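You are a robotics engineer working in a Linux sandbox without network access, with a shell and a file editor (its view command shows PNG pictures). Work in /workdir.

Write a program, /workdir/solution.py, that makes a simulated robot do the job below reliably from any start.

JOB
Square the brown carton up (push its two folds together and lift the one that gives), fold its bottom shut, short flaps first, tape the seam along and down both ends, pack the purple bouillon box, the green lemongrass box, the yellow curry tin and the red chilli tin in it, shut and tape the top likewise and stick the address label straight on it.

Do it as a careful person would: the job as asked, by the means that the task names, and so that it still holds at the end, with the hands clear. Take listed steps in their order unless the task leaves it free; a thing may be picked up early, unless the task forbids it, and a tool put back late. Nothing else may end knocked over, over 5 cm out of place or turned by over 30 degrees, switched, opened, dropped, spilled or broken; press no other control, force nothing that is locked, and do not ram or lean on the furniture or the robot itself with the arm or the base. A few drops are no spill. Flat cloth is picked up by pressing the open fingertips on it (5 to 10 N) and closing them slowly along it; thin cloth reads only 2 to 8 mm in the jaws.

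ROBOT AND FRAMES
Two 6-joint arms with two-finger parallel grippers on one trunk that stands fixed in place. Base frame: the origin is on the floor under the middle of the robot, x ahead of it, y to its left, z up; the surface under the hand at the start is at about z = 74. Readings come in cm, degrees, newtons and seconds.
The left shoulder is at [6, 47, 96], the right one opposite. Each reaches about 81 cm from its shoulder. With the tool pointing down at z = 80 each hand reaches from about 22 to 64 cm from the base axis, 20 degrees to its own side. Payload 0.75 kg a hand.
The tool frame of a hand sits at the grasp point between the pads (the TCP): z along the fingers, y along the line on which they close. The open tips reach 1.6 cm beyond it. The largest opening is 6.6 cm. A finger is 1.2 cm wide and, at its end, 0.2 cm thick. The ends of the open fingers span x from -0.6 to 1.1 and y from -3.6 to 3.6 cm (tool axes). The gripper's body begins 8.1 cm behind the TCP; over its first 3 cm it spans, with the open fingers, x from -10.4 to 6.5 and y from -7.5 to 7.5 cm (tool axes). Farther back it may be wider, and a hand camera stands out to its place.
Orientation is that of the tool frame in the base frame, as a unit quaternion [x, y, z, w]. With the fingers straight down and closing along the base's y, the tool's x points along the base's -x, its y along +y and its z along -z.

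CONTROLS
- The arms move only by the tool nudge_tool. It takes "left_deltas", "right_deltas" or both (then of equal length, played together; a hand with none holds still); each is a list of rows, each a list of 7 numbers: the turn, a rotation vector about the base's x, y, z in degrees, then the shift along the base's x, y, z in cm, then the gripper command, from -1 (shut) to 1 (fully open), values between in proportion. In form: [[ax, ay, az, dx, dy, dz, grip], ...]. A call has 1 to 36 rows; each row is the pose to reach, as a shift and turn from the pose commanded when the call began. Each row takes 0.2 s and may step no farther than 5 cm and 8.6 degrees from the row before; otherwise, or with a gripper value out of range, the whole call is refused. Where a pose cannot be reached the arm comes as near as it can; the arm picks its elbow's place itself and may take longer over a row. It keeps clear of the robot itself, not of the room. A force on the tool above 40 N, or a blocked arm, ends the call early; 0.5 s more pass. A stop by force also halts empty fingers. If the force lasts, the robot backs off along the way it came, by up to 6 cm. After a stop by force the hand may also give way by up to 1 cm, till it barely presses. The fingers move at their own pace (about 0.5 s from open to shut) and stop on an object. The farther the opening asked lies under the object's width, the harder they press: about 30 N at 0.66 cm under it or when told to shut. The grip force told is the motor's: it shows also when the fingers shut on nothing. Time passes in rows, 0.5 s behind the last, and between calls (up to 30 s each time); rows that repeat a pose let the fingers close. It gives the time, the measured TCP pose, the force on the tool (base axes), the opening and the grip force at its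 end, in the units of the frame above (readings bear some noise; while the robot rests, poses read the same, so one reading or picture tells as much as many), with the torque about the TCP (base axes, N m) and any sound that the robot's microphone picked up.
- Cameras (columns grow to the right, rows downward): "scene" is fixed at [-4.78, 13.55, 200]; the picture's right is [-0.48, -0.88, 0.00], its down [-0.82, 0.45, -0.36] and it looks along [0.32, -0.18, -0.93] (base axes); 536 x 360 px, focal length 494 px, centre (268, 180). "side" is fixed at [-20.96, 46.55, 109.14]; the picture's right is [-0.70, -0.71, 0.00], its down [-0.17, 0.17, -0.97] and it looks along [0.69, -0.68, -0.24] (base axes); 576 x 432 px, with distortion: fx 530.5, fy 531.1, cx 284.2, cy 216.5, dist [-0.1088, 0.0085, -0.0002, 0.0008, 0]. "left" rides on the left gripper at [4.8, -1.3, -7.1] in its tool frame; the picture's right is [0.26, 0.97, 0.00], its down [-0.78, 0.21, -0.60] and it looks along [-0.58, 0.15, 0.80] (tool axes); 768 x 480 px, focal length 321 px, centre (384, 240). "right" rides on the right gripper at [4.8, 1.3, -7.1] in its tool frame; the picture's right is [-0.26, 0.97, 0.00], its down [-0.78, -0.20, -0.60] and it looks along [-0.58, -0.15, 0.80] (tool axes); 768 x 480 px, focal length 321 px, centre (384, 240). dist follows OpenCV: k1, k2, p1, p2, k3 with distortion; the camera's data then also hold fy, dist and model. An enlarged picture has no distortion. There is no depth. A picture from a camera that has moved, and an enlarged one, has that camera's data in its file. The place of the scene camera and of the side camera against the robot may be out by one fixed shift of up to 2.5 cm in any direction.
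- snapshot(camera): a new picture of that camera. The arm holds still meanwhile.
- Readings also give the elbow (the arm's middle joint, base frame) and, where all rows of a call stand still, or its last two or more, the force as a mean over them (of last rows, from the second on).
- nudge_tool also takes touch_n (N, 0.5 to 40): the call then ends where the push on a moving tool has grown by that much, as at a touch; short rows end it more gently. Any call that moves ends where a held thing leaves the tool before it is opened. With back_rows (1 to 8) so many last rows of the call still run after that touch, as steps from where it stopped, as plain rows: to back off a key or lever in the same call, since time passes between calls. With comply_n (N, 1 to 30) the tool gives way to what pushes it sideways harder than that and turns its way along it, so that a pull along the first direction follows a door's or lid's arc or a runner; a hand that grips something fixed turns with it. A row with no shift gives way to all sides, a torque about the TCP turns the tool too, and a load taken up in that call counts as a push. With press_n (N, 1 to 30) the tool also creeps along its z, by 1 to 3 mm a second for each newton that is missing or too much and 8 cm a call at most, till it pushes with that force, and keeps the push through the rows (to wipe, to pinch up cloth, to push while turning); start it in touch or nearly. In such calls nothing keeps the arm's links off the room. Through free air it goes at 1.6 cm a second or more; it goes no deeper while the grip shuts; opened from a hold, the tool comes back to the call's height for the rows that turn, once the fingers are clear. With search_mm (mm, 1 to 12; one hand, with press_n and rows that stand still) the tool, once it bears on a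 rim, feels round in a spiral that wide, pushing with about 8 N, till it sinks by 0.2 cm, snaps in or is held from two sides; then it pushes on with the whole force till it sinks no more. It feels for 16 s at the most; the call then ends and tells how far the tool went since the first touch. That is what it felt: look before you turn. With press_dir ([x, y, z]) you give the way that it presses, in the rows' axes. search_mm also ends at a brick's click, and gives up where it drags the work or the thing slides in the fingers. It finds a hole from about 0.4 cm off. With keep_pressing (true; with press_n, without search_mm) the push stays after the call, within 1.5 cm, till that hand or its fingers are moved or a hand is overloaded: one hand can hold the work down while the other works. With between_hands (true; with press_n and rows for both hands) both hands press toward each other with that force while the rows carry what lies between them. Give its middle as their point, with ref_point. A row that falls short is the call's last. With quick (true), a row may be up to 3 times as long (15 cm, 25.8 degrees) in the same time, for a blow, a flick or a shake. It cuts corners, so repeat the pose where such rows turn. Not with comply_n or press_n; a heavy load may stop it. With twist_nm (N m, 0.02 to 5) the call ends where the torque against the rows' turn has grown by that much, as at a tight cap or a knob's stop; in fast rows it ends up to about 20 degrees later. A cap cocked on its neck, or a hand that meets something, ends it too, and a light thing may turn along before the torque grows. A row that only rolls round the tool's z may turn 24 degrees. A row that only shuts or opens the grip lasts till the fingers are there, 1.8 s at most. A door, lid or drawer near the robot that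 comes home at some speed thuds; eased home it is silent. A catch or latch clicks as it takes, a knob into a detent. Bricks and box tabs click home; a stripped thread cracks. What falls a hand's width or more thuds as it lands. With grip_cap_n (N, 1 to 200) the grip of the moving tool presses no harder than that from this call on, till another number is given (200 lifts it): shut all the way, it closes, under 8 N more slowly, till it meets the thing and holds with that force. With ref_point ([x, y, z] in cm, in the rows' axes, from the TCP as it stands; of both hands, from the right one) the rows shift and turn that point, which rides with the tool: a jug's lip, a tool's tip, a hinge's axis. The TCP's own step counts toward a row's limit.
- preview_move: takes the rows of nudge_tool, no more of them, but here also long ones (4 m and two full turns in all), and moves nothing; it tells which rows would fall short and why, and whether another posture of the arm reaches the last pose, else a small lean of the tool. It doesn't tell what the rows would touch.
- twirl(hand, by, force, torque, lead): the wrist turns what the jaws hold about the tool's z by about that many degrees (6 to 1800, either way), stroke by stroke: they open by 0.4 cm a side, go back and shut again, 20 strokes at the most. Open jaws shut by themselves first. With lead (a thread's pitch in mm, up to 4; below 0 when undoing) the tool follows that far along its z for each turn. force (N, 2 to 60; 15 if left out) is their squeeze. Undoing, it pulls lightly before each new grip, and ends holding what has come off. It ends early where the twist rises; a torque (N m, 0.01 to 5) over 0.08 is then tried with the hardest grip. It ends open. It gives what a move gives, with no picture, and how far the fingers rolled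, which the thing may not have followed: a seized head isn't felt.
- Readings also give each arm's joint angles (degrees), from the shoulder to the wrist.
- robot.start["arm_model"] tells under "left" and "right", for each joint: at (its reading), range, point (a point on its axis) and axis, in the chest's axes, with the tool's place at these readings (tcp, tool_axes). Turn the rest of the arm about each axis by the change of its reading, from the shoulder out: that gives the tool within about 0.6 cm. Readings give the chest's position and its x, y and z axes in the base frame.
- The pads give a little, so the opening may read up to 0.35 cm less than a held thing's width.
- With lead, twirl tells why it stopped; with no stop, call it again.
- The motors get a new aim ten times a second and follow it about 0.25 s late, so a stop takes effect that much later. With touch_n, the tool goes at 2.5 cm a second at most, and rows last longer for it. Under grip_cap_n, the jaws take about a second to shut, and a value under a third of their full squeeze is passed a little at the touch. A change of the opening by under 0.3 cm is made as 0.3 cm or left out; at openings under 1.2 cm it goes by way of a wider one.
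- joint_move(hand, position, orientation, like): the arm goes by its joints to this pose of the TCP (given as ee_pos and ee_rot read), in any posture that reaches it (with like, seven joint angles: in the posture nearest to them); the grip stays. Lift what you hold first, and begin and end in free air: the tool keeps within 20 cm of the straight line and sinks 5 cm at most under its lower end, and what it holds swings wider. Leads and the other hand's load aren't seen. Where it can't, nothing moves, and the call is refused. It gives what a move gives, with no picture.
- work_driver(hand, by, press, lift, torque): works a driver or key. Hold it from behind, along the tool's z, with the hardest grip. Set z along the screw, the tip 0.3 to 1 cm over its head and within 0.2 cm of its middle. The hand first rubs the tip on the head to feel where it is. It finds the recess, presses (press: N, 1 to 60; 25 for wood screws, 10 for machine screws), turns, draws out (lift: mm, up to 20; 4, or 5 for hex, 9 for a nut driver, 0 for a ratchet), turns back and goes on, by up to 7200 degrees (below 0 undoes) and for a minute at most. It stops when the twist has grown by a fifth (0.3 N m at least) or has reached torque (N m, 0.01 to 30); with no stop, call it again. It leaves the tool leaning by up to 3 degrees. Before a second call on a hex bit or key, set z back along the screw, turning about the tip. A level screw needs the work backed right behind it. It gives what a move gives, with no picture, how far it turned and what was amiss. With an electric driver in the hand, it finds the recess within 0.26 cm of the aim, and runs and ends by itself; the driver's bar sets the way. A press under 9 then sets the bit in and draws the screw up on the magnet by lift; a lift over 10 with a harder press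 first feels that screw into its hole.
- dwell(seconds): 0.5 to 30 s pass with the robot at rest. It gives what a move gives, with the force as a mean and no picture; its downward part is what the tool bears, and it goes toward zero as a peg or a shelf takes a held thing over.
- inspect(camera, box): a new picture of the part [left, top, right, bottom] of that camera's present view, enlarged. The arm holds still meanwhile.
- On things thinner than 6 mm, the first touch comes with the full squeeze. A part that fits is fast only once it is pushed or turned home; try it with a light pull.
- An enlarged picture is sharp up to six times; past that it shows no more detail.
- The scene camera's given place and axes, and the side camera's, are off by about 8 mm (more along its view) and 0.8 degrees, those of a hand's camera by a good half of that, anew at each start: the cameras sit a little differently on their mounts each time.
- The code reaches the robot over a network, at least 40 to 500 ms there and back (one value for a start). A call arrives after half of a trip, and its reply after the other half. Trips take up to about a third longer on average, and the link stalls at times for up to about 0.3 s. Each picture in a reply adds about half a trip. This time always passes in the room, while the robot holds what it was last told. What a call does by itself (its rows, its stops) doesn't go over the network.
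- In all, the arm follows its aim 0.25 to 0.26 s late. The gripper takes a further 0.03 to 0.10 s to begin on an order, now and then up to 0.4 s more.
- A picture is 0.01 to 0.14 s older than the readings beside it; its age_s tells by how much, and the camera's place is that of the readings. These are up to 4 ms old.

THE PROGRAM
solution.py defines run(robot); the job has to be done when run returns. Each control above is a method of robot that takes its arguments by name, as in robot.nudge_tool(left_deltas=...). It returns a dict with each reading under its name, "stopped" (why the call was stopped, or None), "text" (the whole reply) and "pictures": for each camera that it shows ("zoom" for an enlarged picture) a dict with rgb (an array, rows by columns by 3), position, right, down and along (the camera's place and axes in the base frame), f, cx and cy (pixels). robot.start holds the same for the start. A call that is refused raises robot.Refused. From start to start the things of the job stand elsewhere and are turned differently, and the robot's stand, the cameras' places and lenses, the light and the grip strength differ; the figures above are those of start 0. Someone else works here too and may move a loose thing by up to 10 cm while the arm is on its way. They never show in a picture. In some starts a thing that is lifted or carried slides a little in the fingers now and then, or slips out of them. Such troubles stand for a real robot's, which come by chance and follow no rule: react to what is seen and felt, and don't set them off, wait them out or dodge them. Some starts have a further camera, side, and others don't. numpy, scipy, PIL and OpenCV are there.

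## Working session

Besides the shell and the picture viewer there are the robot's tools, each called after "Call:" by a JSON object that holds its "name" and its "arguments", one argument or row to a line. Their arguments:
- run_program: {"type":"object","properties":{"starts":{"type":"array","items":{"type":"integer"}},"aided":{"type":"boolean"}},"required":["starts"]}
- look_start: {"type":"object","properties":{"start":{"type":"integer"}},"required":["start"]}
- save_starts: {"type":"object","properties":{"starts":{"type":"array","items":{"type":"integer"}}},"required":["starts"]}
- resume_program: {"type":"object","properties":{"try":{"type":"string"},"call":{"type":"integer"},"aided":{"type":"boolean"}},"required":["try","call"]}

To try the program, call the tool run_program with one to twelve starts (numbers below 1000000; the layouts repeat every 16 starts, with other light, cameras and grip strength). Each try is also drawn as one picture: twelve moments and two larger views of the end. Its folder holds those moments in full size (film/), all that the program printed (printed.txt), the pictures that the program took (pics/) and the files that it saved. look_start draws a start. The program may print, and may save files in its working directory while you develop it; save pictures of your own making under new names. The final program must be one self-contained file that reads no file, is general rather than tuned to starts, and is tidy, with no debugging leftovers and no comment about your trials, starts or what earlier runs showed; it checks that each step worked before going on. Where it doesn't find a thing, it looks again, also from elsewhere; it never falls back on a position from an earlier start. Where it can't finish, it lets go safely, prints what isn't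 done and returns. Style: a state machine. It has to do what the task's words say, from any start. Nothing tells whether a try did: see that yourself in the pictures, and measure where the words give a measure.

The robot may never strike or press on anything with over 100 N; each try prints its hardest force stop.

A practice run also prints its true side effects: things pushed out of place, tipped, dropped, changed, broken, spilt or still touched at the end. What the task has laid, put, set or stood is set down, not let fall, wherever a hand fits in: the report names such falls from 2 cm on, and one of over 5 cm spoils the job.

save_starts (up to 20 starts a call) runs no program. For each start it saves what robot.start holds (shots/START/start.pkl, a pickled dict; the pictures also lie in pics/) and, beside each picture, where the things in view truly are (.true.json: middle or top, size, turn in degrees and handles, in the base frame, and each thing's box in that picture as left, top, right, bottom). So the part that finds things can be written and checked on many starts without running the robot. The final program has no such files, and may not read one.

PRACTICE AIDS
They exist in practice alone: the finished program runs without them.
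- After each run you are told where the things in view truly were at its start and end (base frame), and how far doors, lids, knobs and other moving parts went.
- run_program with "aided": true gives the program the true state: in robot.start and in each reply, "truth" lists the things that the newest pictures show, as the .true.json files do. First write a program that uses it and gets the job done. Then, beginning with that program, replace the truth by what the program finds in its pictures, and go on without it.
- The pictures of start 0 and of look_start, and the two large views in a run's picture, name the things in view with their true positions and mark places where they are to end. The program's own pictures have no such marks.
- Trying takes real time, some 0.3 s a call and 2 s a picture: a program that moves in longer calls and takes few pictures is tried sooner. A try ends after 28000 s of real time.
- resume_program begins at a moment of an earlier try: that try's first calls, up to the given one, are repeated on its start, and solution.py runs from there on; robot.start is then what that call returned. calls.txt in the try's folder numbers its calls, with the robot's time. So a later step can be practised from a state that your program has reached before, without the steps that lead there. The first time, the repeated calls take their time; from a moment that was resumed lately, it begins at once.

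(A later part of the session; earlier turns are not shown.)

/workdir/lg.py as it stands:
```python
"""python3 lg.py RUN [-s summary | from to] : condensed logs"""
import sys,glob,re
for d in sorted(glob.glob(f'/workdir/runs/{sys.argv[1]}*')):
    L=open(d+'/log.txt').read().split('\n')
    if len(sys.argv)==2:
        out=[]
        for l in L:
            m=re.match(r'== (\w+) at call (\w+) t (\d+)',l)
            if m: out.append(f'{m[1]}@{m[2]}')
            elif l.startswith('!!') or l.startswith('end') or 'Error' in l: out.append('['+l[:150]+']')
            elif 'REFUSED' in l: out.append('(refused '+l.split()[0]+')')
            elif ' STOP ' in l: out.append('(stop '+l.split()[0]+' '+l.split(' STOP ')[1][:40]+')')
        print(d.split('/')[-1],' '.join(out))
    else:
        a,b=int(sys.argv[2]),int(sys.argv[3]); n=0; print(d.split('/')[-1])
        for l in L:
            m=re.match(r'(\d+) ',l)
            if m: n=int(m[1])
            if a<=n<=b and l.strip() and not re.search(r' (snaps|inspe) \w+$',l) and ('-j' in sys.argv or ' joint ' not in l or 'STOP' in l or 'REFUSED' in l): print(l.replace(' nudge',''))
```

```bash
cd /workdir && sed -n 275,462p src/p6_job.py
```

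```text
        Gives the tool's pose in the hinge's frame as a function of the flap's angle."""
        hinge, a0 = self.box.hinge(k), self.box.flaps[k]
        then = hinge if goal is None else on_table(*goal) @ inv(self.box.pose) @ hinge
        path = lambda how: ([hinge @ flap_pinch(a0, *how, r, x) for r in (10.5, 5.3)]
                            + [then @ flap_pinch(a, *how, 5.3, x) for a in (a0, *angles)])
        how = arm.choose([(camera, lean) for camera in (1, -1) for lean in leans], path)
        arm.grip(5, hold=0)
        arm.goto(path(how))
        self.see_box(arm)
        arm.move(self.box.hinge(k) @ flap_pinch(self.box.flaps[k], *how, 5.3, x), cm=1.5)
        arm.grip(0)
        if arm.width < 0.06:
            raise Trouble('missed the flap')
        return lambda a, r=5.3: flap_pinch(a, *how, r, x)

    def centre_box(self):
        """Slide the carton by its front flap to where both hands can work on it."""
        box, arm = self.box, self.right
        if norm(box.state[:2] - self.work[:2]) < 1.5 and abs(wrap(box.state[2] - self.work[2])) < 5.5:
            return
        pinch = self.pinch_flap(arm, FRONT, 3, (-30, -15, 0, 15, 30), self.work)
        start, K = box.pose, inv(box.pose) @ arm.goal
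        arm.move([blend(start, on_table(*self.work), t) @ K for t in np.linspace(0, 1, 7)[1:]], cm=2, loaded=True)
        box.state[:3] = self.work
        arm.grip(3)
        arm.move(box.hinge(FRONT) @ pinch(box.flaps[FRONT], 12), loaded=True)
        self.see_box(arm)

    def short_flaps(self):
        """Fold each short flap right round to its wall, so that it stays level; the other hand steadies the carton."""
        left, right = self.hands.arms
        box = self.box
        if box.flaps[FRONT] > 30:
            return 'long_flaps'
        self.see_box()
        self.centre_box()
        if box.flaps[RIGHT] < 8:
            pinch = self.pinch_flap(right, RIGHT, 0, (0,), angles=(50,))
            hinge = box.hinge(RIGHT)
            right.move([hinge @ pinch(a) for a in (17, 34, 50)], deg=6, hold=2, loaded=True)
            right.move([hinge @ pinch(a) for a in (35, 20)], hold=0, loaded=True)
            right.grip(OPEN, hold=0)
            right.move(shifted(hinge @ pinch(10), Z * 4.5), loaded=True)
            box.flaps[RIGHT] = 20
            self.see_box(right)
        self.hands.move({}, {left: OPEN, right: OPEN}, hold=0)
        ready = lambda camera, first, out: [fingertip(on_flap(first, r, 1.2, -1.5 * camera), camera, out) for r in (10.5, 5.6)]
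        stop = lambda camera, off: fingertip(V(-1.5 * camera, -0.45 - off, -1.2), camera, 35)
        first = {LEFT: min(box.flaps[LEFT], 0) - 8, RIGHT: min(box.flaps[RIGHT], 20) - 8}
        paths = {(right, RIGHT): lambda c: ready(c, first[RIGHT], 20) + [T for _, T, _ in tuck(c, first[RIGHT], 20)],
                 (left, LEFT): lambda c: [shifted(stop(c, 3), Z * 3), stop(c, 0)] + [T for _, T, _ in tuck(c, first[LEFT], 35)]}
        camera = {}
        for (arm, k), path in paths.items():
            placed = lambda c: [box.hinge(k) @ T for T in path(c)]
            camera[k] = arm.choose((1, -1), placed)
            arm.goto(placed(camera[k]))
        self.see_box(left, right)
        self.hands.move({left: [box.hinge(LEFT) @ stop(camera[LEFT], off) for off in (2, 0)],
                         right: box.hinge(RIGHT) @ ready(camera[RIGHT], first[RIGHT], 20)[1]}, cm=1.5)
        way_back = {}
        for arm, k, out in ((right, RIGHT, 20), (left, LEFT, 35)):
            if arm is left:
                box.flaps[RIGHT] = 90
                self.see_box(left, needed=False)
                left.move([box.hinge(k) @ T for T in (stop(camera[k], 1.5), ready(camera[k], first[k], out)[1])], loaded=True)
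            rows = [(a, box.hinge(k) @ T, width) for a, T, width in tuck(camera[k], first[k], out)]
            _, poses, widths = zip(*rows + rows[-1:] * 4)
            arm.play(poses, widths, loaded=True)
            rows = [row[1:] for row in rows[::-1] if row[0] >= 88]
            way_back[arm] = rows + [(shifted(rows[-1][0], Z * z), OPEN) for z in (2, 4, 6, 7)]
        self.hands.call('dwell', seconds=4)
        self.hands.play({arm: [T for T, _ in rows] for arm, rows in way_back.items()},
                        {arm: [w for _, w in rows] for arm, rows in way_back.items()}, loaded=True)
        box.flaps[[LEFT, RIGHT]] = 87
        self.hands.move({left: shifted(left.goal, Z * 3 - 7 * box.hinge(LEFT)[:3, 1]), right: shifted(right.goal, Z * 2 - 5 * box.hinge(RIGHT)[:3, 1] - 2 * box.pose[:3, 1])})
        views = self.see_box(left, right)
        box.flaps[[LEFT, RIGHT]] = [box.short_flap_angle(k, views) for k in (LEFT, RIGHT)]
        LOG('    short flaps', box.flaps)
        if box.flaps[[LEFT, RIGHT]].min() < 78:
            raise Trouble('a short flap has sprung back')
        return 'long_flaps'

    def long_flaps(self):
        """The left hand holds the back flap while the right one shuts the front flap; then it shuts its own and holds both down."""
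        left, right = self.hands.arms
        box = self.box

        def front(a, off=0.1):
            p = on_flap(a, np.interp(a, (50, 90), (5.5, 5.3)), off, 1.5) + give(a, 2.2)
            return box.hinge(FRONT) @ fingertip(p, -1, np.interp(a, (50, 90), (22, 28)))

        def back(p, roll, width):
            R = aim(tilt(-X, 45), X)
            return box.hinge(BACK) @ tip_pose(turn(X, -roll) @ R, p + 5 * X, -np.sign(R[1, 1]) * width / 2)
        pinch = lambda a: back(on_flap(a, 5.3, -BOARD / 2) + Y * max(a, 0) / 60, a, 0)
        push = [(V(0, y, z), roll, width) for y, z, roll, width in
                ((6.1, 2.3, 54, 0.9), (6.5, 2.0, 48, 1.5), (6.9, 1.7, 42, 2.1), (7.1, 1.3, 36, 2.7), (7.1, 0.9, 30, 3.3), (7.1, 0.4, 24, 3.9),
                 (7.0, -0.1, 18, 4.5), (6.8, -0.7, 12, 4.5), (6.5, -1.3, 6, 4.5), (6.1, -2.0, 0, 4.5), (5.6, -2.6, 0, 4.5), (5.3, -3, 0, 4.5))]
        box.flaps[[FRONT, BACK]] = np.minimum(box.flaps[[FRONT, BACK]], 50)
        self.centre_box()
        self.hands.move({}, {left: 5, right: OPEN}, hold=0)
        a, b = min(box.flaps[FRONT], 45), min(box.flaps[BACK], 45)
        right.goto([front(a, 4), front(a), front(45), front(90)])
        left.goto([pinch(b) @ pose(p=-6.5 * Z), pinch(b), pinch(60), back(*push[-1])])
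        self.see_box(left, right)
        a, b = min(box.flaps[FRONT], 45), min(box.flaps[BACK], 45)
        self.hands.move({left: pinch(b), right: front(a, 1.5)}, cm=1.5)
        left.grip(0)
        if left.width < 0.06:
            raise Trouble('missed the back flap')
        left.move(pinch(min(b, 2)), loaded=True)
        right.move([front(x) for x in np.r_[np.arange(a, 88, 15), 90, 96]], cm=0.8, loaded=True)
        if norm(right.lag) > 2.5:
            raise Trouble('the front flap is stuck')
        box.flaps[[FRONT, BACK]] = 90, 0
        self.see_box(left, needed=False)
        self.hands.move({left: [pinch(x) for x in (15, 30, 45, 60)], right: front(96)}, deg=6, loaded=True)
        box.flaps[BACK] = 30
        push += push[-1:] * 3
        left.play([back(*row) for row in push], [width for *_, width in push], loaded=True)
        box.flaps[:] = 90
        self.check_shut()
        right.shift(Z * 10 - 3 * box.pose[:3, 1], loaded=True)
        self.note(box)
        self.park(right)
        self.see_box(left)
        self.done = 5 if box.upright else 2
        return 'fetch_gun'

    def check_shut(self):
        """The left hand, which presses on the seam, must have come to rest at the height of shut flaps."""
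        if abs(self.left.tip[2] - TABLE - self.box.top - 0.2) > 1:
            raise Trouble('the long flaps are not shut')

    # Taping

    def gun_lift(self, home):
        """From the grip on the lying gun's handle: up, half round so that the camera is below, and tilted out."""
        arm, box = self.right, self.box
        grip, R = home[:3, 3], home[:3, :3]
        radial = unit((grip - arm.shoulder) * (1, 1, 0))
        above, aside = arm.shoulder + radial * 38 + Z * 21, at(box.pose, (21, -3, box.top + 22))
        path = [pose(R, grip + (above - grip) * (1 - cosd(a), 1 - cosd(a), sind(a))) for a in (20, 40, 60, 90)]
        total = (box.state[2] - 90 - bearing(R[:, 0])) % 360 - 360 * (np.cross(radial, R[:, 0])[2] < 0)
        path += [pose(turn(Z, total * k / 4) @ R, above + (aside - above) * k / 8) for k in range(1, 5)]
        return path + [pose(box.pose[:3, :3] @ aim(tilt(Y, 55), -Y), aside)]

    def fetch_gun(self):
        """Lift the gun by its handle, so that it hangs nose down, and measure how it hangs."""
        arm, gun = self.right, self.gun
        self.locate([gun], [arm])
        grip = lambda twist: gun.pose @ pose(aim(-Z, heading(twist)), HANDLE + Z * (GUN_LEVEL + 0.1))
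        path = lambda twist: [shifted(grip(twist), Z * 9), grip(twist)] + self.gun_lift(grip(twist))
        twist = max(range(-16, 17, 2), key=lambda twist: min(arm.plan(path(twist))[0], 4) - abs(twist) / 10)
        arm.grip(OPEN, hold=0)
        arm.goto(path(twist))
        self.sight(gun, arm)
        arm.move(grip(twist), cm=1.5)
        arm.grip(0, grip_cap_n=200)
        if not 1.4 < arm.width < 3:
            raise Trouble('missed the gun\'s handle')
        self.gun_home, self.put_back = grip(twist), self.lay_gun
        self.gun_grip = pose(aim(V(1, 0, -1), X), HANDLE - Z * 0.4)
        arm.move(self.gun_lift(self.gun_home), deg=8, loaded=True, carrying=True)
        del self.hands.obstacles[gun.name]
        for wide in (True, False):
            arm.move(self.with_gun(18, 2.5, -5), cm=2.5, deg=4, hold=3, loaded=True, carrying=True)
            self.see_gun(wide)
        self.sag = arm.lag[2]
        return 'tape'

    def with_gun(self, x, z, lean, push=0.0):
        """Tool pose that sets the roller at x and z and has it push along the seam; arm, wrist and pads give under that."""
        T = gun_pose(x, z, lean) @ self.gun_grip
        moment = push * (T[2, 3] - z) + 1.6 * (x - T[0, 3])
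        return self.box.pose @ pose(turn(Y, -0.06 * moment) @ T[:3, :3], T[:3, 3] + V(0.39 * push, 0.14 * abs(push), self.box.top))

    def see_gun(self, wide):
        """Fit the gun's pose in the hand; it swivels about the line between the pads."""
        tool, G = self.right.pose, inv(self.gun_grip)
        views = [self.eyes.hand(self.left), self.eyes.scene(at(tool @ G, GUN_TAPE), 8)]
        model = lambda x: at(tool @ nudged(x, np.zeros(3)) @ G, GUN_TAPE)
        start = likeliest(views, 'tape', model, [V(0, 0, 0, 0, a, 0) for a in (sorted(range(-24, 25, 2), key=abs) if wide else [0])])
        fit = Fit(views, 'tape', model, start, (0.6, 0.3, 0.6, 1.5, 3, 1.5), 16)
        if fit.share < 0.25 or fit.count < 30:
            raise Trouble('cannot see how the gun hangs')
        self.gun_grip = inv(nudged(fit.x, np.zeros(3)) @ G)
        self.right.held = at(inv(self.gun_grip), GUN_TAPE.reshape(-1, 3)[::3])
```

```bash
cd /workdir && cat src/p2_arms.py
```

```text
# ---------------------------------------------------------------------- arms

LIMITS = np.array([[-175, 175], [-104, 70], [24, 178], [-175, 175], [-105, 126], [-175, 175]], float)
UPPER_ARM, FOREARM, HAND = np.hypot(6, 30), 30.0, 20.0
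ELBOW_KINK = np.degrees(np.arctan2(6, 30))
TOOL_AXES = np.column_stack([-Z, Y, X])
PARKED = V(-40, -25, 120, 0, 50, 0)
FURNITURE = [block(np.eye(4), (-50, 150), (-150, 150), (0, TABLE)),
             block(np.eye(4), (-30, 19), (-150, 150), (0, 85)),
             block(np.eye(4), (19, 150), (-150, -56), (0, 83)),
             block(np.eye(4), (19, 150), (36, 150), (0, 83))]


def hand_points(sign, width):
    """Points on the fingers, their rail, the wrist, the camera and its counterpart (tool frame)."""
    fingers = [(sx * (0.55 + 0.33 * d if d < 7 else 2.0), sy * (width / 2 + y), TIP - d)
               for d in (0, 1.5, 3, 4.5, 6.4, 8.5) for sx in (1, -1) for sy in (1, -1)
               for y in (0.07 * max(0, d - 1.5), min(2.6, 0.2 + 0.37 * d))]
    return np.vstack([fingers, grid((-3, 2.7), (-7.5, 7.5), (-11, -8.1), 4), grid((-3.5, 2), (-2.5, 2.5), (-22, -11), 3),
                      grid((4.3, 6.5), (-1.3 * sign - 1.2, -1.3 * sign + 1.2), (-9.5, -7)),
                      grid((-11.5, -5), (-2.3, 2.3), (-14, -9), 3)])


class Arm:
    """One arm. All of its poses and joint angles are true ones: the readings plus the calibrated offsets."""

    def __init__(self, hands, side):
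        self.hands, self.side, self.sign = hands, side, 1 if side == 'left' else -1
        self.shoulder = V(6, 47 * self.sign, 96)
        self.base = [block(pose(p=self.shoulder), (-11, 11), (-11, 11), (-30, 14), 11)]
        self.offset = np.zeros(6)
        self.shapes = [hand_points(self.sign, w) for w in range(8)]
        self.held = np.zeros((0, 3))
        self.jaws = OPEN
        # Per big joint: the way it last ran, its sag and dead band, and the doubt about those two.
        self.way = np.zeros(3)
        self.slack = np.array([[0, 0.12], [-0.5, 0.65], [-0.2, 0.38]])
        self.doubt = np.array([np.diag(d) for d in ((0.05, 0.005), (0.2, 0.05), (0.2, 0.03))])

    def read(self, reply):
        self.reading = np.delete(V(*reply[self.side + '_joint angles']), 2)
        self.read_pose = pose(Rotation.from_quat(reply[self.side + '_ee_rot']).as_matrix(), reply[self.side + '_ee_pos'])
        self.force = V(*reply[self.side + '_wrist_force'])
        self.moment = V(*reply[self.side + '_moment']) * 100
        self.width = reply[self.side + '_grip_width']

    def resume(self):
        """Take the present pose as the commanded one, as the robot does after a stop."""
        self.command, self.goal, self.way = self.read_pose, self.pose, np.zeros(3)

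    @property
    def q(self):
        return self.reading + self.offset

    @property
    def pose(self):
        return self.correction(self.reading, self.offset) @ self.read_pose

    @property
    def tip(self):
        return at(self.pose, (0, 0, TIP))

    @property
    def lag(self):
        return self.goal[:3, 3] - self.pose[:3, 3]

    def correction(self, reading, offset):
        return self.forward(reading + offset) @ inv(self.forward(reading))

    def chain(self, q):
        """Tool pose, elbow and wrist."""
        R = turn(Z, -self.sign * q[0]) @ turn(Y, q[1])
        elbow = self.shoulder + R @ V(6, 0, 30)
        R = R @ turn(Y, q[2] - 90)
        wrist = elbow + R[:, 0] * FOREARM
        R = R @ turn(X, -self.sign * q[3]) @ turn(Y, q[4]) @ turn(X, -self.sign * q[5])
        return pose(R @ TOOL_AXES, wrist + R[:, 0] * HAND), elbow, wrist

    def forward(self, q):
        return self.chain(q)[0]

    def postures(self, T):
        """Both wrist postures for a pose; out of reach the elbow lies beyond its limit."""
        w = T[:3, 3] - HAND * T[:3, 2] - self.shoulder
        d = np.clip(norm(w), 5, UPPER_ARM + FOREARM - 0.02)
        corner = lambda a, b, c: np.degrees(np.arccos((a * a + b * b - c * c) / (2 * a * b)))
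        q1 = bearing((w[2], np.hypot(w[0], w[1]))) - corner(UPPER_ARM, d, FOREARM) - ELBOW_KINK
        q2 = 180 - corner(UPPER_ARM, FOREARM, d) + ELBOW_KINK
        R = (turn(Z, bearing(w)) @ turn(Y, q1 + q2 - 90)).T @ T[:3, :3] @ TOOL_AXES.T
        bend = np.degrees(np.arccos(np.clip(R[0, 0], -1, 1)))
        return [V(-self.sign * bearing(w), q1, q2, -self.sign * bearing((-f * R[2, 0], f * R[1, 0])), f * bend,
                  -self.sign * bearing((f * R[0, 2], f * R[0, 1]))) for f in (1, -1)]

    def margin(self, q):
        """Degrees to the nearest joint limit or to the straight wrist."""
        q = q - self.offset
        return min((q - LIMITS[:, 0]).min(), (LIMITS[:, 1] - q).min(), abs(q[4]) - 6)

    def track(self, poses, q):
        """The joint angles that carry on from q through the poses."""
        out = []
        for T in poses:
            q = q + min((wrap(p - q) for p in self.postures(T)), key=lambda d: np.abs(d).sum())
            out.append(q)
        return out

    def plan(self, path):
        """The margin and the first joint angles of the best posture for a path."""
        poses = dense(path)
        ways = [(min(map(self.margin, self.track(poses, q))), q) for q in self.postures(path[0])]
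        return max(ways, key=lambda w: min(w[0], 10) - np.abs(w[1] - self.q).sum() / 200)

    def choose(self, options, path_of):
        """Of several options the one whose path is followed best."""
        def worth(option):
            path = path_of(option)
            margin, q = self.plan(path)
            room = distance(FURNITURE[1:], np.vstack([at(T, self.shapes[-1]) for T in path])).min()
            return min(margin, 12) + 4 * min(room - 1, 0) - np.abs(q - self.q).sum() / 100
        return max(options, key=worth)

    def look_pose(self, eye, target, up):
        """The tool pose that sets the camera at eye, looking at target."""
        R = aim(target - eye, up) @ aim(V(-0.58, 0.15 * self.sign, 0.8), X).T
        return pose(R, eye - R @ V(4.8, -1.3 * self.sign, -7.1))

    def body(self, q, width=None):
        """Points on the arm and on what it holds, and their radii."""
        T, elbow, wrist = self.chain(q)
        t = np.linspace(0, 1, 8)[:, None]
        links = np.vstack([wrist + t * (elbow - wrist), wrist + t[:3] * (T[:3, 3] - wrist), elbow + t[:5] * (self.shoulder - elbow)])
        hand = np.vstack([self.shapes[int(np.clip(round(self.width if width is None else width), 0, 7))], self.held])
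        return np.vstack([at(T, hand), links]), np.r_[np.zeros(len(hand)), np.full(len(links), 3.5)]

    def lead(self, path):
        """Commands that carry the joints through their dead band onto the wanted poses."""
        track, out = self.track([self.goal] + path, self.q), []
        for before, q in zip(track, track[1:]):
            self.way = np.clip(self.way + (q - before)[:3] / 0.08, -1, 1)
            T = self.forward(q - self.offset + np.r_[self.slack[:, 0] + self.slack[:, 1] * self.way, 0, 0, 0])
            last = out[-1] if out else self.command
            out.append(blend(last, T, 1 / max(1, *gap(last, T) / (4.9, 8.4))))
        return out

    def learn(self, before):
        """Update sag and dead band from where a free move came to rest."""
        now = self.postures(self.read_pose)[0]
        miss = self.postures(self.command)[0] - now
        for j in range(3):
            h = V(1, self.way[j])
            error = miss[j] - h @ self.slack[j]
            if abs(h[1]) == 1 and (self.reading[j] - before[j]) * h[1] > 0.3 and abs(error) < 1.2:
                P = self.doubt[j] + np.diag([0.02, 0.0005])
                gain = P @ h / (h @ P @ h + 0.04)
                self.slack[j] += gain * error
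                self.doubt[j] = P - np.outer(gain, h @ P)

    def play(self, path, jaws, **how):
        self.hands.play({self: path}, {self: jaws}, **how)

    def move(self, path, jaws=None, **how):
        self.hands.move({self: path}, {} if jaws is None else {self: jaws}, **how)

    def shift(self, d, **how):
        self.move(shifted(self.goal, d), **how)

    def grip(self, jaws, hold=1, **how):
        self.move(self.goal, jaws, hold=hold, loaded=True, **how)

    def settle(self, T, times=2):
        """Correct the goal until the hand truly stands at T."""
        for _ in range(times):
            error = T[:3, 3] - self.pose[:3, 3]
            if norm(error) > 0.12:
                self.shift(0.8 * error, loaded=True)

    def feel(self, d, most, step=0.35):
        """Step along d until the hand stays behind; gives its pose at the touch."""
        behind = np.clip(self.lag @ d, -0.2, 0.2)
        for _ in range(int(most / step) + 1):
            last = self.pose[:3, 3]
            self.shift(d * step, loaded=True)
            if (self.pose[:3, 3] - last) @ d < step / 2 and (self.lag @ d - behind > 0.45 or -self.force @ d > 11):
                return self.pose
        raise Trouble('felt nothing where a surface should be')

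    def swing(self, q, splits=2):
        """Go to a posture by the joints."""
        T, like = self.forward(q - self.offset), np.insert(q - self.offset, 2, 0)
        try:
            reply = self.hands.call('joint_move', hand=self.side, position=T[:3, 3].tolist(), like=like.tolist(),
                                    orientation=Rotation.from_matrix(T[:3, :3]).as_quat().tolist())
        except self.hands.robot.Refused:
            if not splits:
                raise Trouble('the arm found no way') from None
            for x in ((self.q + q) / 2, q):
                self.swing(x, splits - 1)
            return
        self.resume()
        self.doubt[:, 0, 0] += (0.02, 0.4, 0.2)
        if reply['stopped']:
            raise Trouble(reply['stopped'])
        self.command = T

    def travel(self, q):
        for x in self.hands.route(self, q):
            self.swing(x)

    def goto(self, path):
        """Go to the first pose of a path, clear of everything, in a posture that can follow the rest."""
        margin, q = self.plan(path)
        if margin < 0:
            raise Trouble(f'out of the {self.side} arm\'s reach')
        self.travel(q)


class Hands:
    """Both arms, and the obstacles that they keep clear of."""

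    def __init__(self, robot):
        self.robot, self.obstacles, self.rng = robot, {}, np.random.default_rng(1)
        self.arms = self.left, self.right = Arm(self, 'left'), Arm(self, 'right')
        for arm in self.arms:
            arm.read(robot.start)
            arm.resume()

    def call(self, name, **args):
        reply = getattr(self.robot, name)(**args)
        for arm in self.arms:
            if arm.side + '_ee_pos' in reply:
                arm.read(reply)
        return reply

    def play(self, paths, jaws=None, loaded=False, carrying=False, **options):
        """One row per pose. loaded: the hands bear on something. carrying: losing a held thing is trouble."""
        n = max(map(len, paths.values()))
        padded = lambda rows: (list(rows) + [rows[-1]] * n)[:n]
        paths = {arm: padded(path) for arm, path in paths.items()}
        jaws = {arm: padded(np.atleast_1d((jaws or {}).get(arm, arm.jaws))) for arm in paths}
        first, restarts, heard = 0, 0, ''
        while first < n:
            last, rows, before = min(n, first + 36), {}, {arm: arm.reading for arm in paths}
            for arm, path in paths.items():
                C, led = arm.command, arm.lead(path[first:last])
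                rows[arm.side + '_deltas'] = [
                    np.r_[rotvec(T[:3, :3] @ C[:3, :3].T), T[:3, 3] - C[:3, 3], np.clip(2 * w / OPEN - 1, -1, 1)].tolist()
                    for T, w in zip(led, jaws[arm][first:last])]
                arm.command, arm.goal, arm.jaws = led[-1], path[last - 1], jaws[arm][last - 1]
            reply = self.call('nudge_tool', **rows, **options)
            stopped, heard = reply['stopped'], heard + reply['text']
            for arm in paths:
                if stopped or 'short' in reply['text']:
                    arm.resume()
                elif not loaded:
                    arm.learn(before[arm])
            if stopped:
                if carrying or restarts > 1 or 'held thing' not in stopped:
                    raise Trouble(stopped)
                restarts += 1
                last = min(range(first, last), key=lambda i: sum(gap(paths[arm][i], arm.pose) @ (1, 0.25) for arm in paths))
            first = last
        self.heard = heard

    def move(self, goals, jaws=None, cm=3.0, deg=6.5, hold=1, **how):
        """Straight through each hand's waypoints, all hands in step."""
        goals = {arm: [arm.goal] + (g if isinstance(g, list) else [g]) for arm, g in goals.items()}
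        for arm in jaws or {}:
            goals.setdefault(arm, [arm.goal, arm.goal])
        paths = {arm: [] for arm in goals}
        for i in range(max(map(len, goals.values())) - 1):
            legs = {arm: (g[min(i, len(g) - 1)], g[min(i + 1, len(g) - 1)]) for arm, g in goals.items()}
            n = max(steps_between(A, B, cm, deg) for A, B in legs.values())
            for arm, (A, B) in legs.items():
                paths[arm] += [blend(A, B, (k + 1) / n) for k in range(n)]
        self.play({arm: path + path[-1:] * hold for arm, path in paths.items()}, jaws, **how)

    def blocks(self, skip=()):
        return [b for name, blocks in self.obstacles.items() if name not in skip for b in blocks]

    def room(self, arm, q, blocks=None, width=None):
        """Clearance of a posture from the furniture, the arm's own base and the blocks (by default all things)."""
        points, radii = arm.body(q, width)
        things = FURNITURE + (self.blocks() if blocks is None else blocks)
        return min((distance(things, points) - radii).min(), distance(arm.base, points[radii == 0]).min())

    def allows(self, arm, path, blocks=None, width=None, room=0.35):
        """Whether an arm can follow a path and has room at its waypoints."""
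        if max(norm(T[:3, 3] - HAND * T[:3, 2] - arm.shoulder) for T in path) > UPPER_ARM + FOREARM - 1:
            return False
        margin, q = arm.plan(path)
        return margin > 4 and all(self.room(arm, x, blocks, width) > room for x in arm.track(path, q))

    def route(self, arm, b, want=3.0):
        """Joint waypoints to the posture b that keep clear of everything, the other arm included."""
        other = self.left if arm is self.right else self.right
        peer, peer_radii = (x[::2] for x in other.body(other.q))
        a, rng = arm.q, self.rng

        def room(q):
            points, radii = arm.body(q)
            apart = np.linalg.norm(points[::2, None] - peer, axis=2) - radii[::2, None] - peer_radii
            return min(self.room(arm, q), apart.min() - 2)

        def clear(p, q, room_p, room_q):
            A, B = arm.forward(p)[:3, 3], arm.forward(q)[:3, 3]
            n = int(np.abs((q - p) * (1, 1, 1, 0.4, 0.5, 0.3)).max() / 3) + 2
            for t in sorted(np.arange(1, n) / n, key=lambda t: abs(t - 0.5)):
                x = p + (q - p) * t
                P = arm.forward(x)[:3, 3]
                if P[2] < min(A[2], B[2]) - 4 or norm(P - A - (B - A) * t) > 16:
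                    return False
                if room(x) < min(want, room_p - 0.3 + 8 * t, room_q - 0.3 + 8 * (1 - t)):
                    return False
            return True

        ends = room(a), room(b)
        if clear(a, b, *ends):
            return [b]
        trees = [[a]], [[b]]
        for k in range(500):
            x = a + (b - a) * rng.uniform() + rng.normal(0, (14, 12, 14, 20, 20, 20)) * (0.5 + k / 150) - (8, 12, 0, 0, 0, 0)
            if arm.margin(x) < 4 or x[2] < 55 or room(x) < want + 0.5:
                continue
            links = []
            for tree, end in zip(trees, ends):
                near = sorted(tree[1:], key=lambda way: np.abs(way[-1] - x).sum())[:3]
                links.append(next((way for way in tree[:1] + near if clear(way[-1], x, end if len(way) == 1 else 9, 9)), None))
            if all(links):
                return links[0][1:] + [x] + links[1][::-1]
            for tree, way in zip(trees, links):
                if way:
                    tree.append(way + [x])
        raise Trouble(f'no free way for the {arm.side} arm')
```

```bash
cd /workdir && cat src/p5_bench.py
```

```text
# ----------------------------------------------------------------- the bench

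class Bench:
    """What is known of the table: finds the things and moves the goods about."""

    def __init__(self, robot):
        self.hands = Hands(robot)
        self.eyes = Eyes(self.hands)
        self.left, self.right = self.hands.arms
        self.goods, self.flat, self.gun, self.label = new_things()
        self.packed, self.box = [], None
        self.edge, self.work = None, None
        self.put_back = None

    @property
    def loose(self):
        return [good for good in self.goods if good not in self.packed]

    def note(self, thing):
        self.hands.obstacles[thing.name] = thing.blocks()

    def park(self, *arms):
        for arm in arms:
            if np.abs(arm.reading - PARKED).max() > 5:
                arm.travel(PARKED + arm.offset)

    def peek(self, arm, target, sides):
        """A hand camera's picture of a point, from one of the offsets in sides."""
        poses = [arm.look_pose(target + side, target, heading(a) + Z / 5) for side in sides for a in range(0, 360, 30)]
        poses = [T for T in poses if self.hands.allows(arm, [T], room=3)]
        if not poses:
            raise Trouble('no place to look from')
        arm.goto([arm.choose(poses, lambda T: [T])])
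        return self.eyes.hand(arm)

    def views(self, region, arms):
        """Pictures of a region: from the scene camera, again with the free arms out of its way, then from their cameras."""
        yield self.eyes.scene()
        self.park(*arms)
        yield self.eyes.scene()
        x0, x1, y0, y1 = region
        for y in np.interp((0.5, 0.2, 0.8), (0, 1), (y0, y1)):
            target = V((x0 + x1) / 2, y, TABLE)
            arm = min(arms, key=lambda arm: norm(arm.shoulder - target))
            yield self.peek(arm, target, [unit((arm.shoulder - target) * (1, 1, 0)) * d + Z * 38 for d in (10, 18, 26)])
            self.park(arm)

    def confirm(self, thing, view, place):
        """Measure a thing that a picture suggests at a place."""
        if place is None:
            return False
        close = view if view.arm else self.eyes.scene(at(thing.posed(place), thing.solids))
        if thing.fit([close], place, 1.0):
            self.note(thing)
            return True
        return False

    def locate(self, things, arms):
        missing = list(things)
        for view in self.views(np.array([t.region for t in things]).mean(0), arms):
            missing = [t for t in missing if not self.confirm(t, view, t.seek(view))]
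            if not missing:
                return
        raise Trouble('did not find the ' + ' and the '.join(t.name for t in missing))

    def sight(self, thing, arm):
        """A last look with the hand that is about to take a thing."""
        expected, views = thing.place, [self.eyes.hand(arm)]
        if not (thing.fit(views, expected, 0.6, 10) or thing.fit(views + [self.eyes.scene(thing.points)], expected, 0.6, 10)):
            raise Trouble(f'the {thing.name} is not where it was')
        self.note(thing)

    def see_box(self, *arms, needed=True):
        """Fit the carton to the scene camera's picture and to those of the given hands; gives the pictures."""
        views = [self.eyes.scene(self.box.points)] + [self.eyes.hand(arm) for arm in arms]
        found = self.box.fit(views) or needed and self.box.fit([self.eyes.scene()] + views, wide=True)
        if needed and not found:
            raise Trouble('the carton does not look as it should')
        self.note(self.box)
        return views

    # Moving the goods

    def grasps(self, good, arm, place, kinds, blocks=None):
        """The grasps (tool poses in the thing's frame) by which an arm can take a good at a place."""
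        for lean, off in kinds:
            for side in good.sides(20):
                K = good.grasp(side, lean, off)
                if self.can_hold(good, arm, on_table(*place) @ K, blocks):
                    yield K

    def can_hold(self, good, arm, T, blocks=None):
        return self.hands.allows(arm, [shifted(T, Z * 6), T], blocks or self.hands.blocks([good.name]), good.width + 1.7)

    def packing_grasps(self, good, place, blocks=None):
        return self.grasps(good, self.right, place, [(30, 0), (18, 0)] if good.round else [(8, 0.7), (0, 2), (14, 0)], blocks)

    def moving_grasps(self, good, arm, place, blocks=None):
        kinds = [(15, 0), (30, 0), (-15, 0), (-28, 0)] if good.round else [(0, 0), (15, 0), (0, 2), (28, 1), (-15, 0)]
        return self.grasps(good, arm, place, kinds, blocks)

    def packable(self, good, place, blocks=None):
        return next(self.packing_grasps(good, place, blocks), None) is not None

    def later_blocks(self):
        """What will stand on the table, apart from the goods, while the carton is packed."""
        box = Box(self.work + Y, 90, True)
        box.flaps[[FRONT, BACK]] = -28
        return box.blocks() + self.gun.blocks() + self.label.blocks()

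    def gettable(self, good, place):
        blocks = self.later_blocks()
        return self.packable(good, place, blocks) or next(self.moving_grasps(good, self.left, place, blocks), None) is not None

    def free_places(self, good, keep_clear):
        """Places on the table with room for a good, the nearest first."""
        blocks, places = self.hands.blocks([good.name]), []
        for x in np.arange(self.edge + 2.5, 60, 1.5):
            for y in np.arange(-30, 22, 1.5):
                for yaw in [0] if good.round else range(0, 180, 15):
                    hull = at(on_table(x, y, yaw), good.hull[good.hull[:, 2] == 0] + Z)
                    if hull[:, 0].min() > self.edge - 0.5 and hull[:, 0].max() < 62 and hull[:, 1].max() < 22:
                        room = min(distance(blocks, hull).min(), distance(keep_clear, hull).min() + 1.2)
                        if room > 1.5:
                            places.append((norm(good.place[:2] - (x, y)) - 2.5 * min(room, 4), x, y, yaw))
        return [V(*place[1:]) for place in sorted(places)]

    def plan_move(self, good, keep_clear, suits):
        """Arm, grasp and goal for moving a good to a place that suits, or None."""
        grasps = [(arm, K) for arm in self.hands.arms for K in self.moving_grasps(good, arm, good.place)]
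        places = self.free_places(good, keep_clear) if grasps else []
        for spare, place in [(spare, place) for spare in (0.7, 0.2) for place in places]:
            if all(suits(place + spare * d) for d in (Y, X, -Y, -X)):
                for arm, K in grasps:
                    for yaw in good.sides(40):
                        if self.can_hold(good, arm, on_table(*place + (0, 0, yaw)) @ K):
                            return arm, K, place + (0, 0, yaw)
        return None

    def take(self, good, arm, K):
        other = self.left if arm is self.right else self.right
        self.park(other)
        arm.grip(min(OPEN, good.width + 1.7), hold=0)
        arm.goto([shifted(good.pose @ K, Z * 6), good.pose @ K])
        arm.move(shifted(good.pose @ K, Z * 4.5))
        self.sight(good, arm)
        T = good.pose @ K
        arm.move(shifted(T, Z * 2.8))
        arm.settle(shifted(T, Z * 2.8), 1)
        arm.shift(-Z * 2.8, cm=1.0, loaded=True)
        arm.grip(0, hold=3, grip_cap_n=22 if good.round else 12)
        if abs(arm.width - good.width) > 0.8:
            raise Trouble(f'missed the {good.name}')
        K = inv(good.pose) @ arm.pose
        arm.held, origin = at(inv(K), good.hull), good.place
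        self.put_back = lambda: self.set_down(good, arm, K, origin)
        del self.hands.obstacles[good.name]
        arm.shift(Z * 6, cm=2, carrying=True)

    def check_grip(self, good, arm):
        if abs(arm.width - good.width) > 0.8:
            self.put_back = None
            raise Trouble(f'lost the {good.name}')

    def release(self, good, arm):
        self.put_back, arm.held = None, np.zeros((0, 3))
        arm.grip(min(OPEN, good.width + 1.0), grip_cap_n=200)

    def set_down(self, good, arm, K, place):
        self.check_grip(good, arm)
        T = on_table(*place) @ K
        arm.goto([shifted(T, Z * 6), T])
        self.check_grip(good, arm)
        arm.move([shifted(T, Z * 1.5), shifted(T, Z * 0.7), T], cm=1.5, loaded=True, carrying=True)
        self.release(good, arm)
        good.place = place
        self.note(good)
        arm.shift(Z * 7, loaded=True)

    def move_good(self, good, arm, K, place):
        self.take(good, arm, K)
        self.set_down(good, arm, K, place)
        self.park(arm)

    def move_aside(self, good, keep_clear):
        """Take a good out of the way, to a place from which it can be packed later."""
        later = self.later_blocks() + self.hands.blocks([good.name, 'carton'])
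        plan = good is self.loose[0] and self.plan_move(good, keep_clear, lambda place: self.packable(good, place, later))
        plan = plan or self.plan_move(good, keep_clear, lambda place: self.gettable(good, place))
        if plan:
            self.move_good(good, *plan)
        return bool(plan)

    def bring_in_reach(self, good):
        """Move a good to where the right hand can take it, after moving one that blocks this."""
        keep_clear, suits = self.box.blocks(), lambda place: self.packable(good, place)
        plan = self.plan_move(good, keep_clear, suits)
        if plan:
            return self.move_good(good, *plan)
        for other in self.loose[1:]:
            del self.hands.obstacles[other.name]
            plan = self.plan_move(good, keep_clear, suits)
            self.note(other)
            wanted = plan and [block(on_table(*place), (-7.5, 7.5), (-6, 6), (0, 5)) for place in (plan[2], good.place)]
            if plan and self.move_aside(other, keep_clear + wanted):
                return None
        raise Trouble(f'no way to get at the {good.name}')
```

```bash
cd /workdir && cat tl.sh; for s in 32 34 36 38 39; do echo "=== $s"; grep -n "== \|felt\|Trouble\|: the \|coverage" runs/093_start$s/log.txt | grep -i "tape\|felt\|gun\|cover" | cut -c1-170 | head -40; done
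```

```text
#!/bin/bash
# compact log of a run with probes
python3 lg.py $1 ${2:-0} ${3:-9999} | sed 's/truth front.*mid/mid/; s/roll:[0-9]*<//; s/] [a-z0-9 ]* gun\[/] gun[/' | awk '/^      mid/{printf " %s", $0; next}{printf "\n%s", $0}' | tr -s ' ' | cut -c1-${4:-215}; echo
=== 32
371:== fetch_gun at call 264 t 330 cpu 15
391:== tape at call 279 t 352 cpu 16
396:    felt 10.220869540093645 push 8.5 lag [-3.2  1.6  1.7]
409:    felt 10.638101323098066 push 8.5 lag [2.8 1.1 1.5]
414:== return_gun at call 301 t 404 cpu 16
426:== check_tape at call 309 t 429 cpu 16
431:    coverage 1.0
436:    coverage 1.0
441:    coverage 1.0
896:== fetch_gun at call 663 t 878 cpu 47
916:== tape at call 678 t 898 cpu 48
921:    felt 7.76840838127955 push 8.5 lag [-2.8  1.5  0.7]
934:    felt 5.77439244936369 push 8.5 lag [2.9 1.2 0.3]
936:    felt 5.912584652571806 push 9.5 lag [3.2 1.2 0.2]
938:    felt 7.078251116268011 push 10.5 lag [3.6 1.2 0.1]
943:== return_gun at call 702 t 954 cpu 48
955:== check_tape at call 710 t 978 cpu 49
960:    coverage 1.0
965:    coverage 1.0
970:    coverage 1.0
=== 34
281:== fetch_gun at call 199 t 297 cpu 12
302:== tape at call 215 t 322 cpu 13
307:    felt 6.698966565828726 push 8.5 lag [-2.3  1.4  1.3]
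309:    felt 7.800466784302029 push 9.5 lag [-2.5  1.4  1.4]
322:    felt 4.158163489681044 push 8.5 lag [2.5 1.  0.8]
324:    felt 4.772164506749348 push 9.5 lag [2.9 1.  0.6]
326:    felt 5.254729989591518 push 10.5 lag [3.  1.1 0.7]
331:== return_gun at call 240 t 381 cpu 13
343:== check_tape at call 248 t 407 cpu 13
348:    coverage 0.5930232558139535
353:    coverage 1.0
358:    coverage 0.0
365:!! check_tape: the tape does not cover the seam and both ends
380:== fetch_gun at call 271 t 434 cpu 14
400:== tape at call 286 t 457 cpu 15
405:    felt 6.8781237636060935 push 8.5 lag [-2.4  1.4  1.5]
407:    felt 7.158501284848536 push 9.5 lag [-2.5  1.5  1.5]
409:    felt 7.667474354870202 push 10.5 lag [-2.7  1.5  1.4]
422:    felt 4.619283360478628 push 8.5 lag [2.5 0.9 0.6]
424:    felt 5.912353867922748 push 9.5 lag [2.8 1.1 0.5]
426:    felt 5.0207224980393255 push 10.5 lag [2.8 1.1 0.5]
431:== return_gun at call 312 t 519 cpu 15
443:== check_tape at call 320 t 544 cpu 15
448:    coverage 0.5930232558139535
453:    coverage 1.0
458:    coverage 0.0
465:!! check_tape: the tape does not cover the seam and both ends
480:== fetch_gun at call 343 t 571 cpu 16
508:== fetch_gun at call 361 t 592 cpu 17
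536:== fetch_gun at call 379 t 613 cpu 18
564:== fetch_gun at call 397 t 634 cpu 19
592:== fetch_gun at call 415 t 654 cpu 20
=== 36
296:== fetch_gun at call 208 t 392 cpu 14
316:== tape at call 223 t 424 cpu 15
321:    felt 6.362997203273886 push 8.5 lag [-2.2  1.3  1.1]
323:    felt 6.329379825268919 push 9.5 lag [-2.4  1.4  0.8]
325:    felt 6.851008156855826 push 10.5 lag [-2.6  1.5  0.9]
338:    felt 4.1676925244242575 push 8.5 lag [2.6 1.1 0.5]
340:    felt 3.609412254394699 push 9.5 lag [2.9 1.1 0.3]
342:    felt 4.510109529946731 push 10.5 lag [2.9 1.  0.3]
347:== return_gun at call 249 t 495 cpu 15
359:== check_tape at call 257 t 526 cpu 15
364:    coverage 1.0
369:    coverage 1.0
374:    coverage 1.0
790:== fetch_gun at call 579 t 1108 cpu 42
810:== tape at call 594 t 1142 cpu 42
815:    felt 5.836714080133687 push 8.5 lag [-2.6  1.3  0.6]
817:    felt 6.745408920023708 push 9.5 lag [-2.8  1.3  0.6]
819:    felt 7.231530050248815 push 10.5 lag [-3.1  1.4  0.7]
832:    felt 4.541104965456842 push 8.5 lag [2.3 1.3 0.5]
834:    felt 4.113411934688023 push 9.5 lag [2.6 1.4 0.3]
836:    felt 4.332199596369134 push 10.5 lag [3.  1.5 0.2]
841:== return_gun at call 620 t 1211 cpu 43
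853:== check_tape at call 628 t 1242 cpu 43
858:    coverage 1.0
863:    coverage 0.0
868:    coverage 1.0
875:!! check_tape: the tape does not cover the seam and both ends
890:== fetch_gun at call 651 t 1279 cpu 44
910:== tape at call 666 t 1310 cpu 44
915:    felt 7.000281823254515 push 8.5 lag [-2.6  1.4  0.8]
917:    felt 7.648612189371638 push 9.5 lag [-2.9  1.5  0.6]
919:    felt 7.702089524709512 push 10.5 lag [-3.2  1.7  0.6]
932:    felt 5.063497696596915 push 8.5 lag [2.3 1.3 0.9]
934:    felt 4.973280954199412 push 9.5 lag [2.7 1.4 0.7]
936:    felt 5.006805745321089 push 10.5 lag [3.  1.5 0.6]
941:== return_gun at call 692 t 1381 cpu 45
953:== check_tape at call 700 t 1412 cpu 45
958:    coverage 1.0
963:    coverage 0.0
968:    coverage 1.0
=== 38
275:== fetch_gun at call 195 t 270 cpu 13
295:== tape at call 210 t 290 cpu 14
300:    felt 8.010074887685754 push 8.5 lag [-3.   1.5  1.8]
313:    felt 5.887754604544039 push 8.5 lag [2.7 1.1 1.2]
315:    felt 7.440965782655695 push 9.5 lag [2.9 1.2 1.4]
317:    felt 8.324090353427552 push 10.5 lag [3.1 1.1 1.2]
322:== return_gun at call 234 t 346 cpu 14
334:== check_tape at call 242 t 372 cpu 14
339:    coverage 1.0
344:    coverage 1.0
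349:    coverage 1.0
803:== fetch_gun at call 590 t 815 cpu 45
823:== tape at call 605 t 836 cpu 45
828:    felt 8.771557975504688 push 8.5 lag [-3.   1.2  0.7]
841:    felt 5.34734021541622 push 8.5 lag [-0.  -0.2 -0.9]
843:    felt 8.379770334576643 push 9.5 lag [ 0.2 -0.1 -0.2]
854:!! tape: the blade did not cut the tape
880:== fetch_gun at call 648 t 930 cpu 47
900:== tape at call 663 t 952 cpu 48
905:    felt 7.833685850507455 push 8.5 lag [-2.6 -0.2  0.9]
936:== fetch_gun at call 689 t 1009 cpu 48
956:== tape at call 704 t 1031 cpu 49
961:    felt 8.868141848171051 push 8.5 lag [-2.6 -0.3  0.9]
992:== fetch_gun at call 730 t 1088 cpu 50
1012:== tape at call 745 t 1111 cpu 50
1017:    felt 8.398195595289032 push 8.5 lag [-2.6 -0.4  0.7]
1048:== fetch_gun at call 771 t 1168 cpu 51
1068:== tape at call 786 t 1190 cpu 51
1073:    felt 8.903081767835685 push 8.5 lag [-2.8 -0.4  0.6]
=== 39
543:== fetch_gun at call 379 t 526 cpu 35
553:389 536s fetch_gun:1632 nudge R36 tip[36.6 -52.5 86.2] lag[10.2 5.5 28.4] a136 F[2 -0 1] w0.00 STOP stopped in row 4 (right hand): the held thing left the tool; the c
559:!! fetch_gun: stopped in row 4 (right hand): the held thing left the tool; the commanded pose is now the measured one
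560:!! while letting go: the gun has slipped from the hand
579:== fetch_gun at call 403 t 557 cpu 36
599:== tape at call 418 t 584 cpu 37
604:    felt 9.251623370019304 push 8.5 lag [-2.9  1.5  1.7]
617:    felt 6.683274376747789 push 8.5 lag [0.1 0.1 1.1]
619:    felt 7.40977537235514 push 9.5 lag [0.1 0.1 1.2]
621:    felt 7.84834425004786 push 10.5 lag [0.1 0.1 1.2]
632:!! tape: the blade did not cut the tape
659:== fetch_gun at call 463 t 685 cpu 39
679:== tape at call 478 t 712 cpu 39
684:    felt 10.188356230918933 push 8.5 lag [-3.2  1.3  1.7]
697:    felt 9.132806527097165 push 8.5 lag [2.5 1.  2.2]
704:== return_gun at call 502 t 772 cpu 40
715:== check_tape at call 509 t 799 cpu 40
720:    coverage 1.0
725:    coverage 1.0
730:    coverage 1.0
1188:== fetch_gun at call 865 t 1296 cpu 77
1208:== tape at call 880 t 1323 cpu 78
1213:    felt 9.25405565720988 push 8.5 lag [-2.8  1.5  1. ]
1226:    felt 6.6868728409293565 push 8.5 lag [2.5 1.3 0.9]
1228:    felt 6.707925487510155 push 9.5 lag [2.8 1.4 0.9]
1230:    felt 7.5494174606213695 push 10.5 lag [3.2 1.5 0.7]
1235:== return_gun at call 904 t 1382 cpu 78
1247:== check_tape at call 912 t 1410 cpu 79
1252:    coverage 1.0
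1257:    coverage 1.0
1262:    coverage 1.0
```

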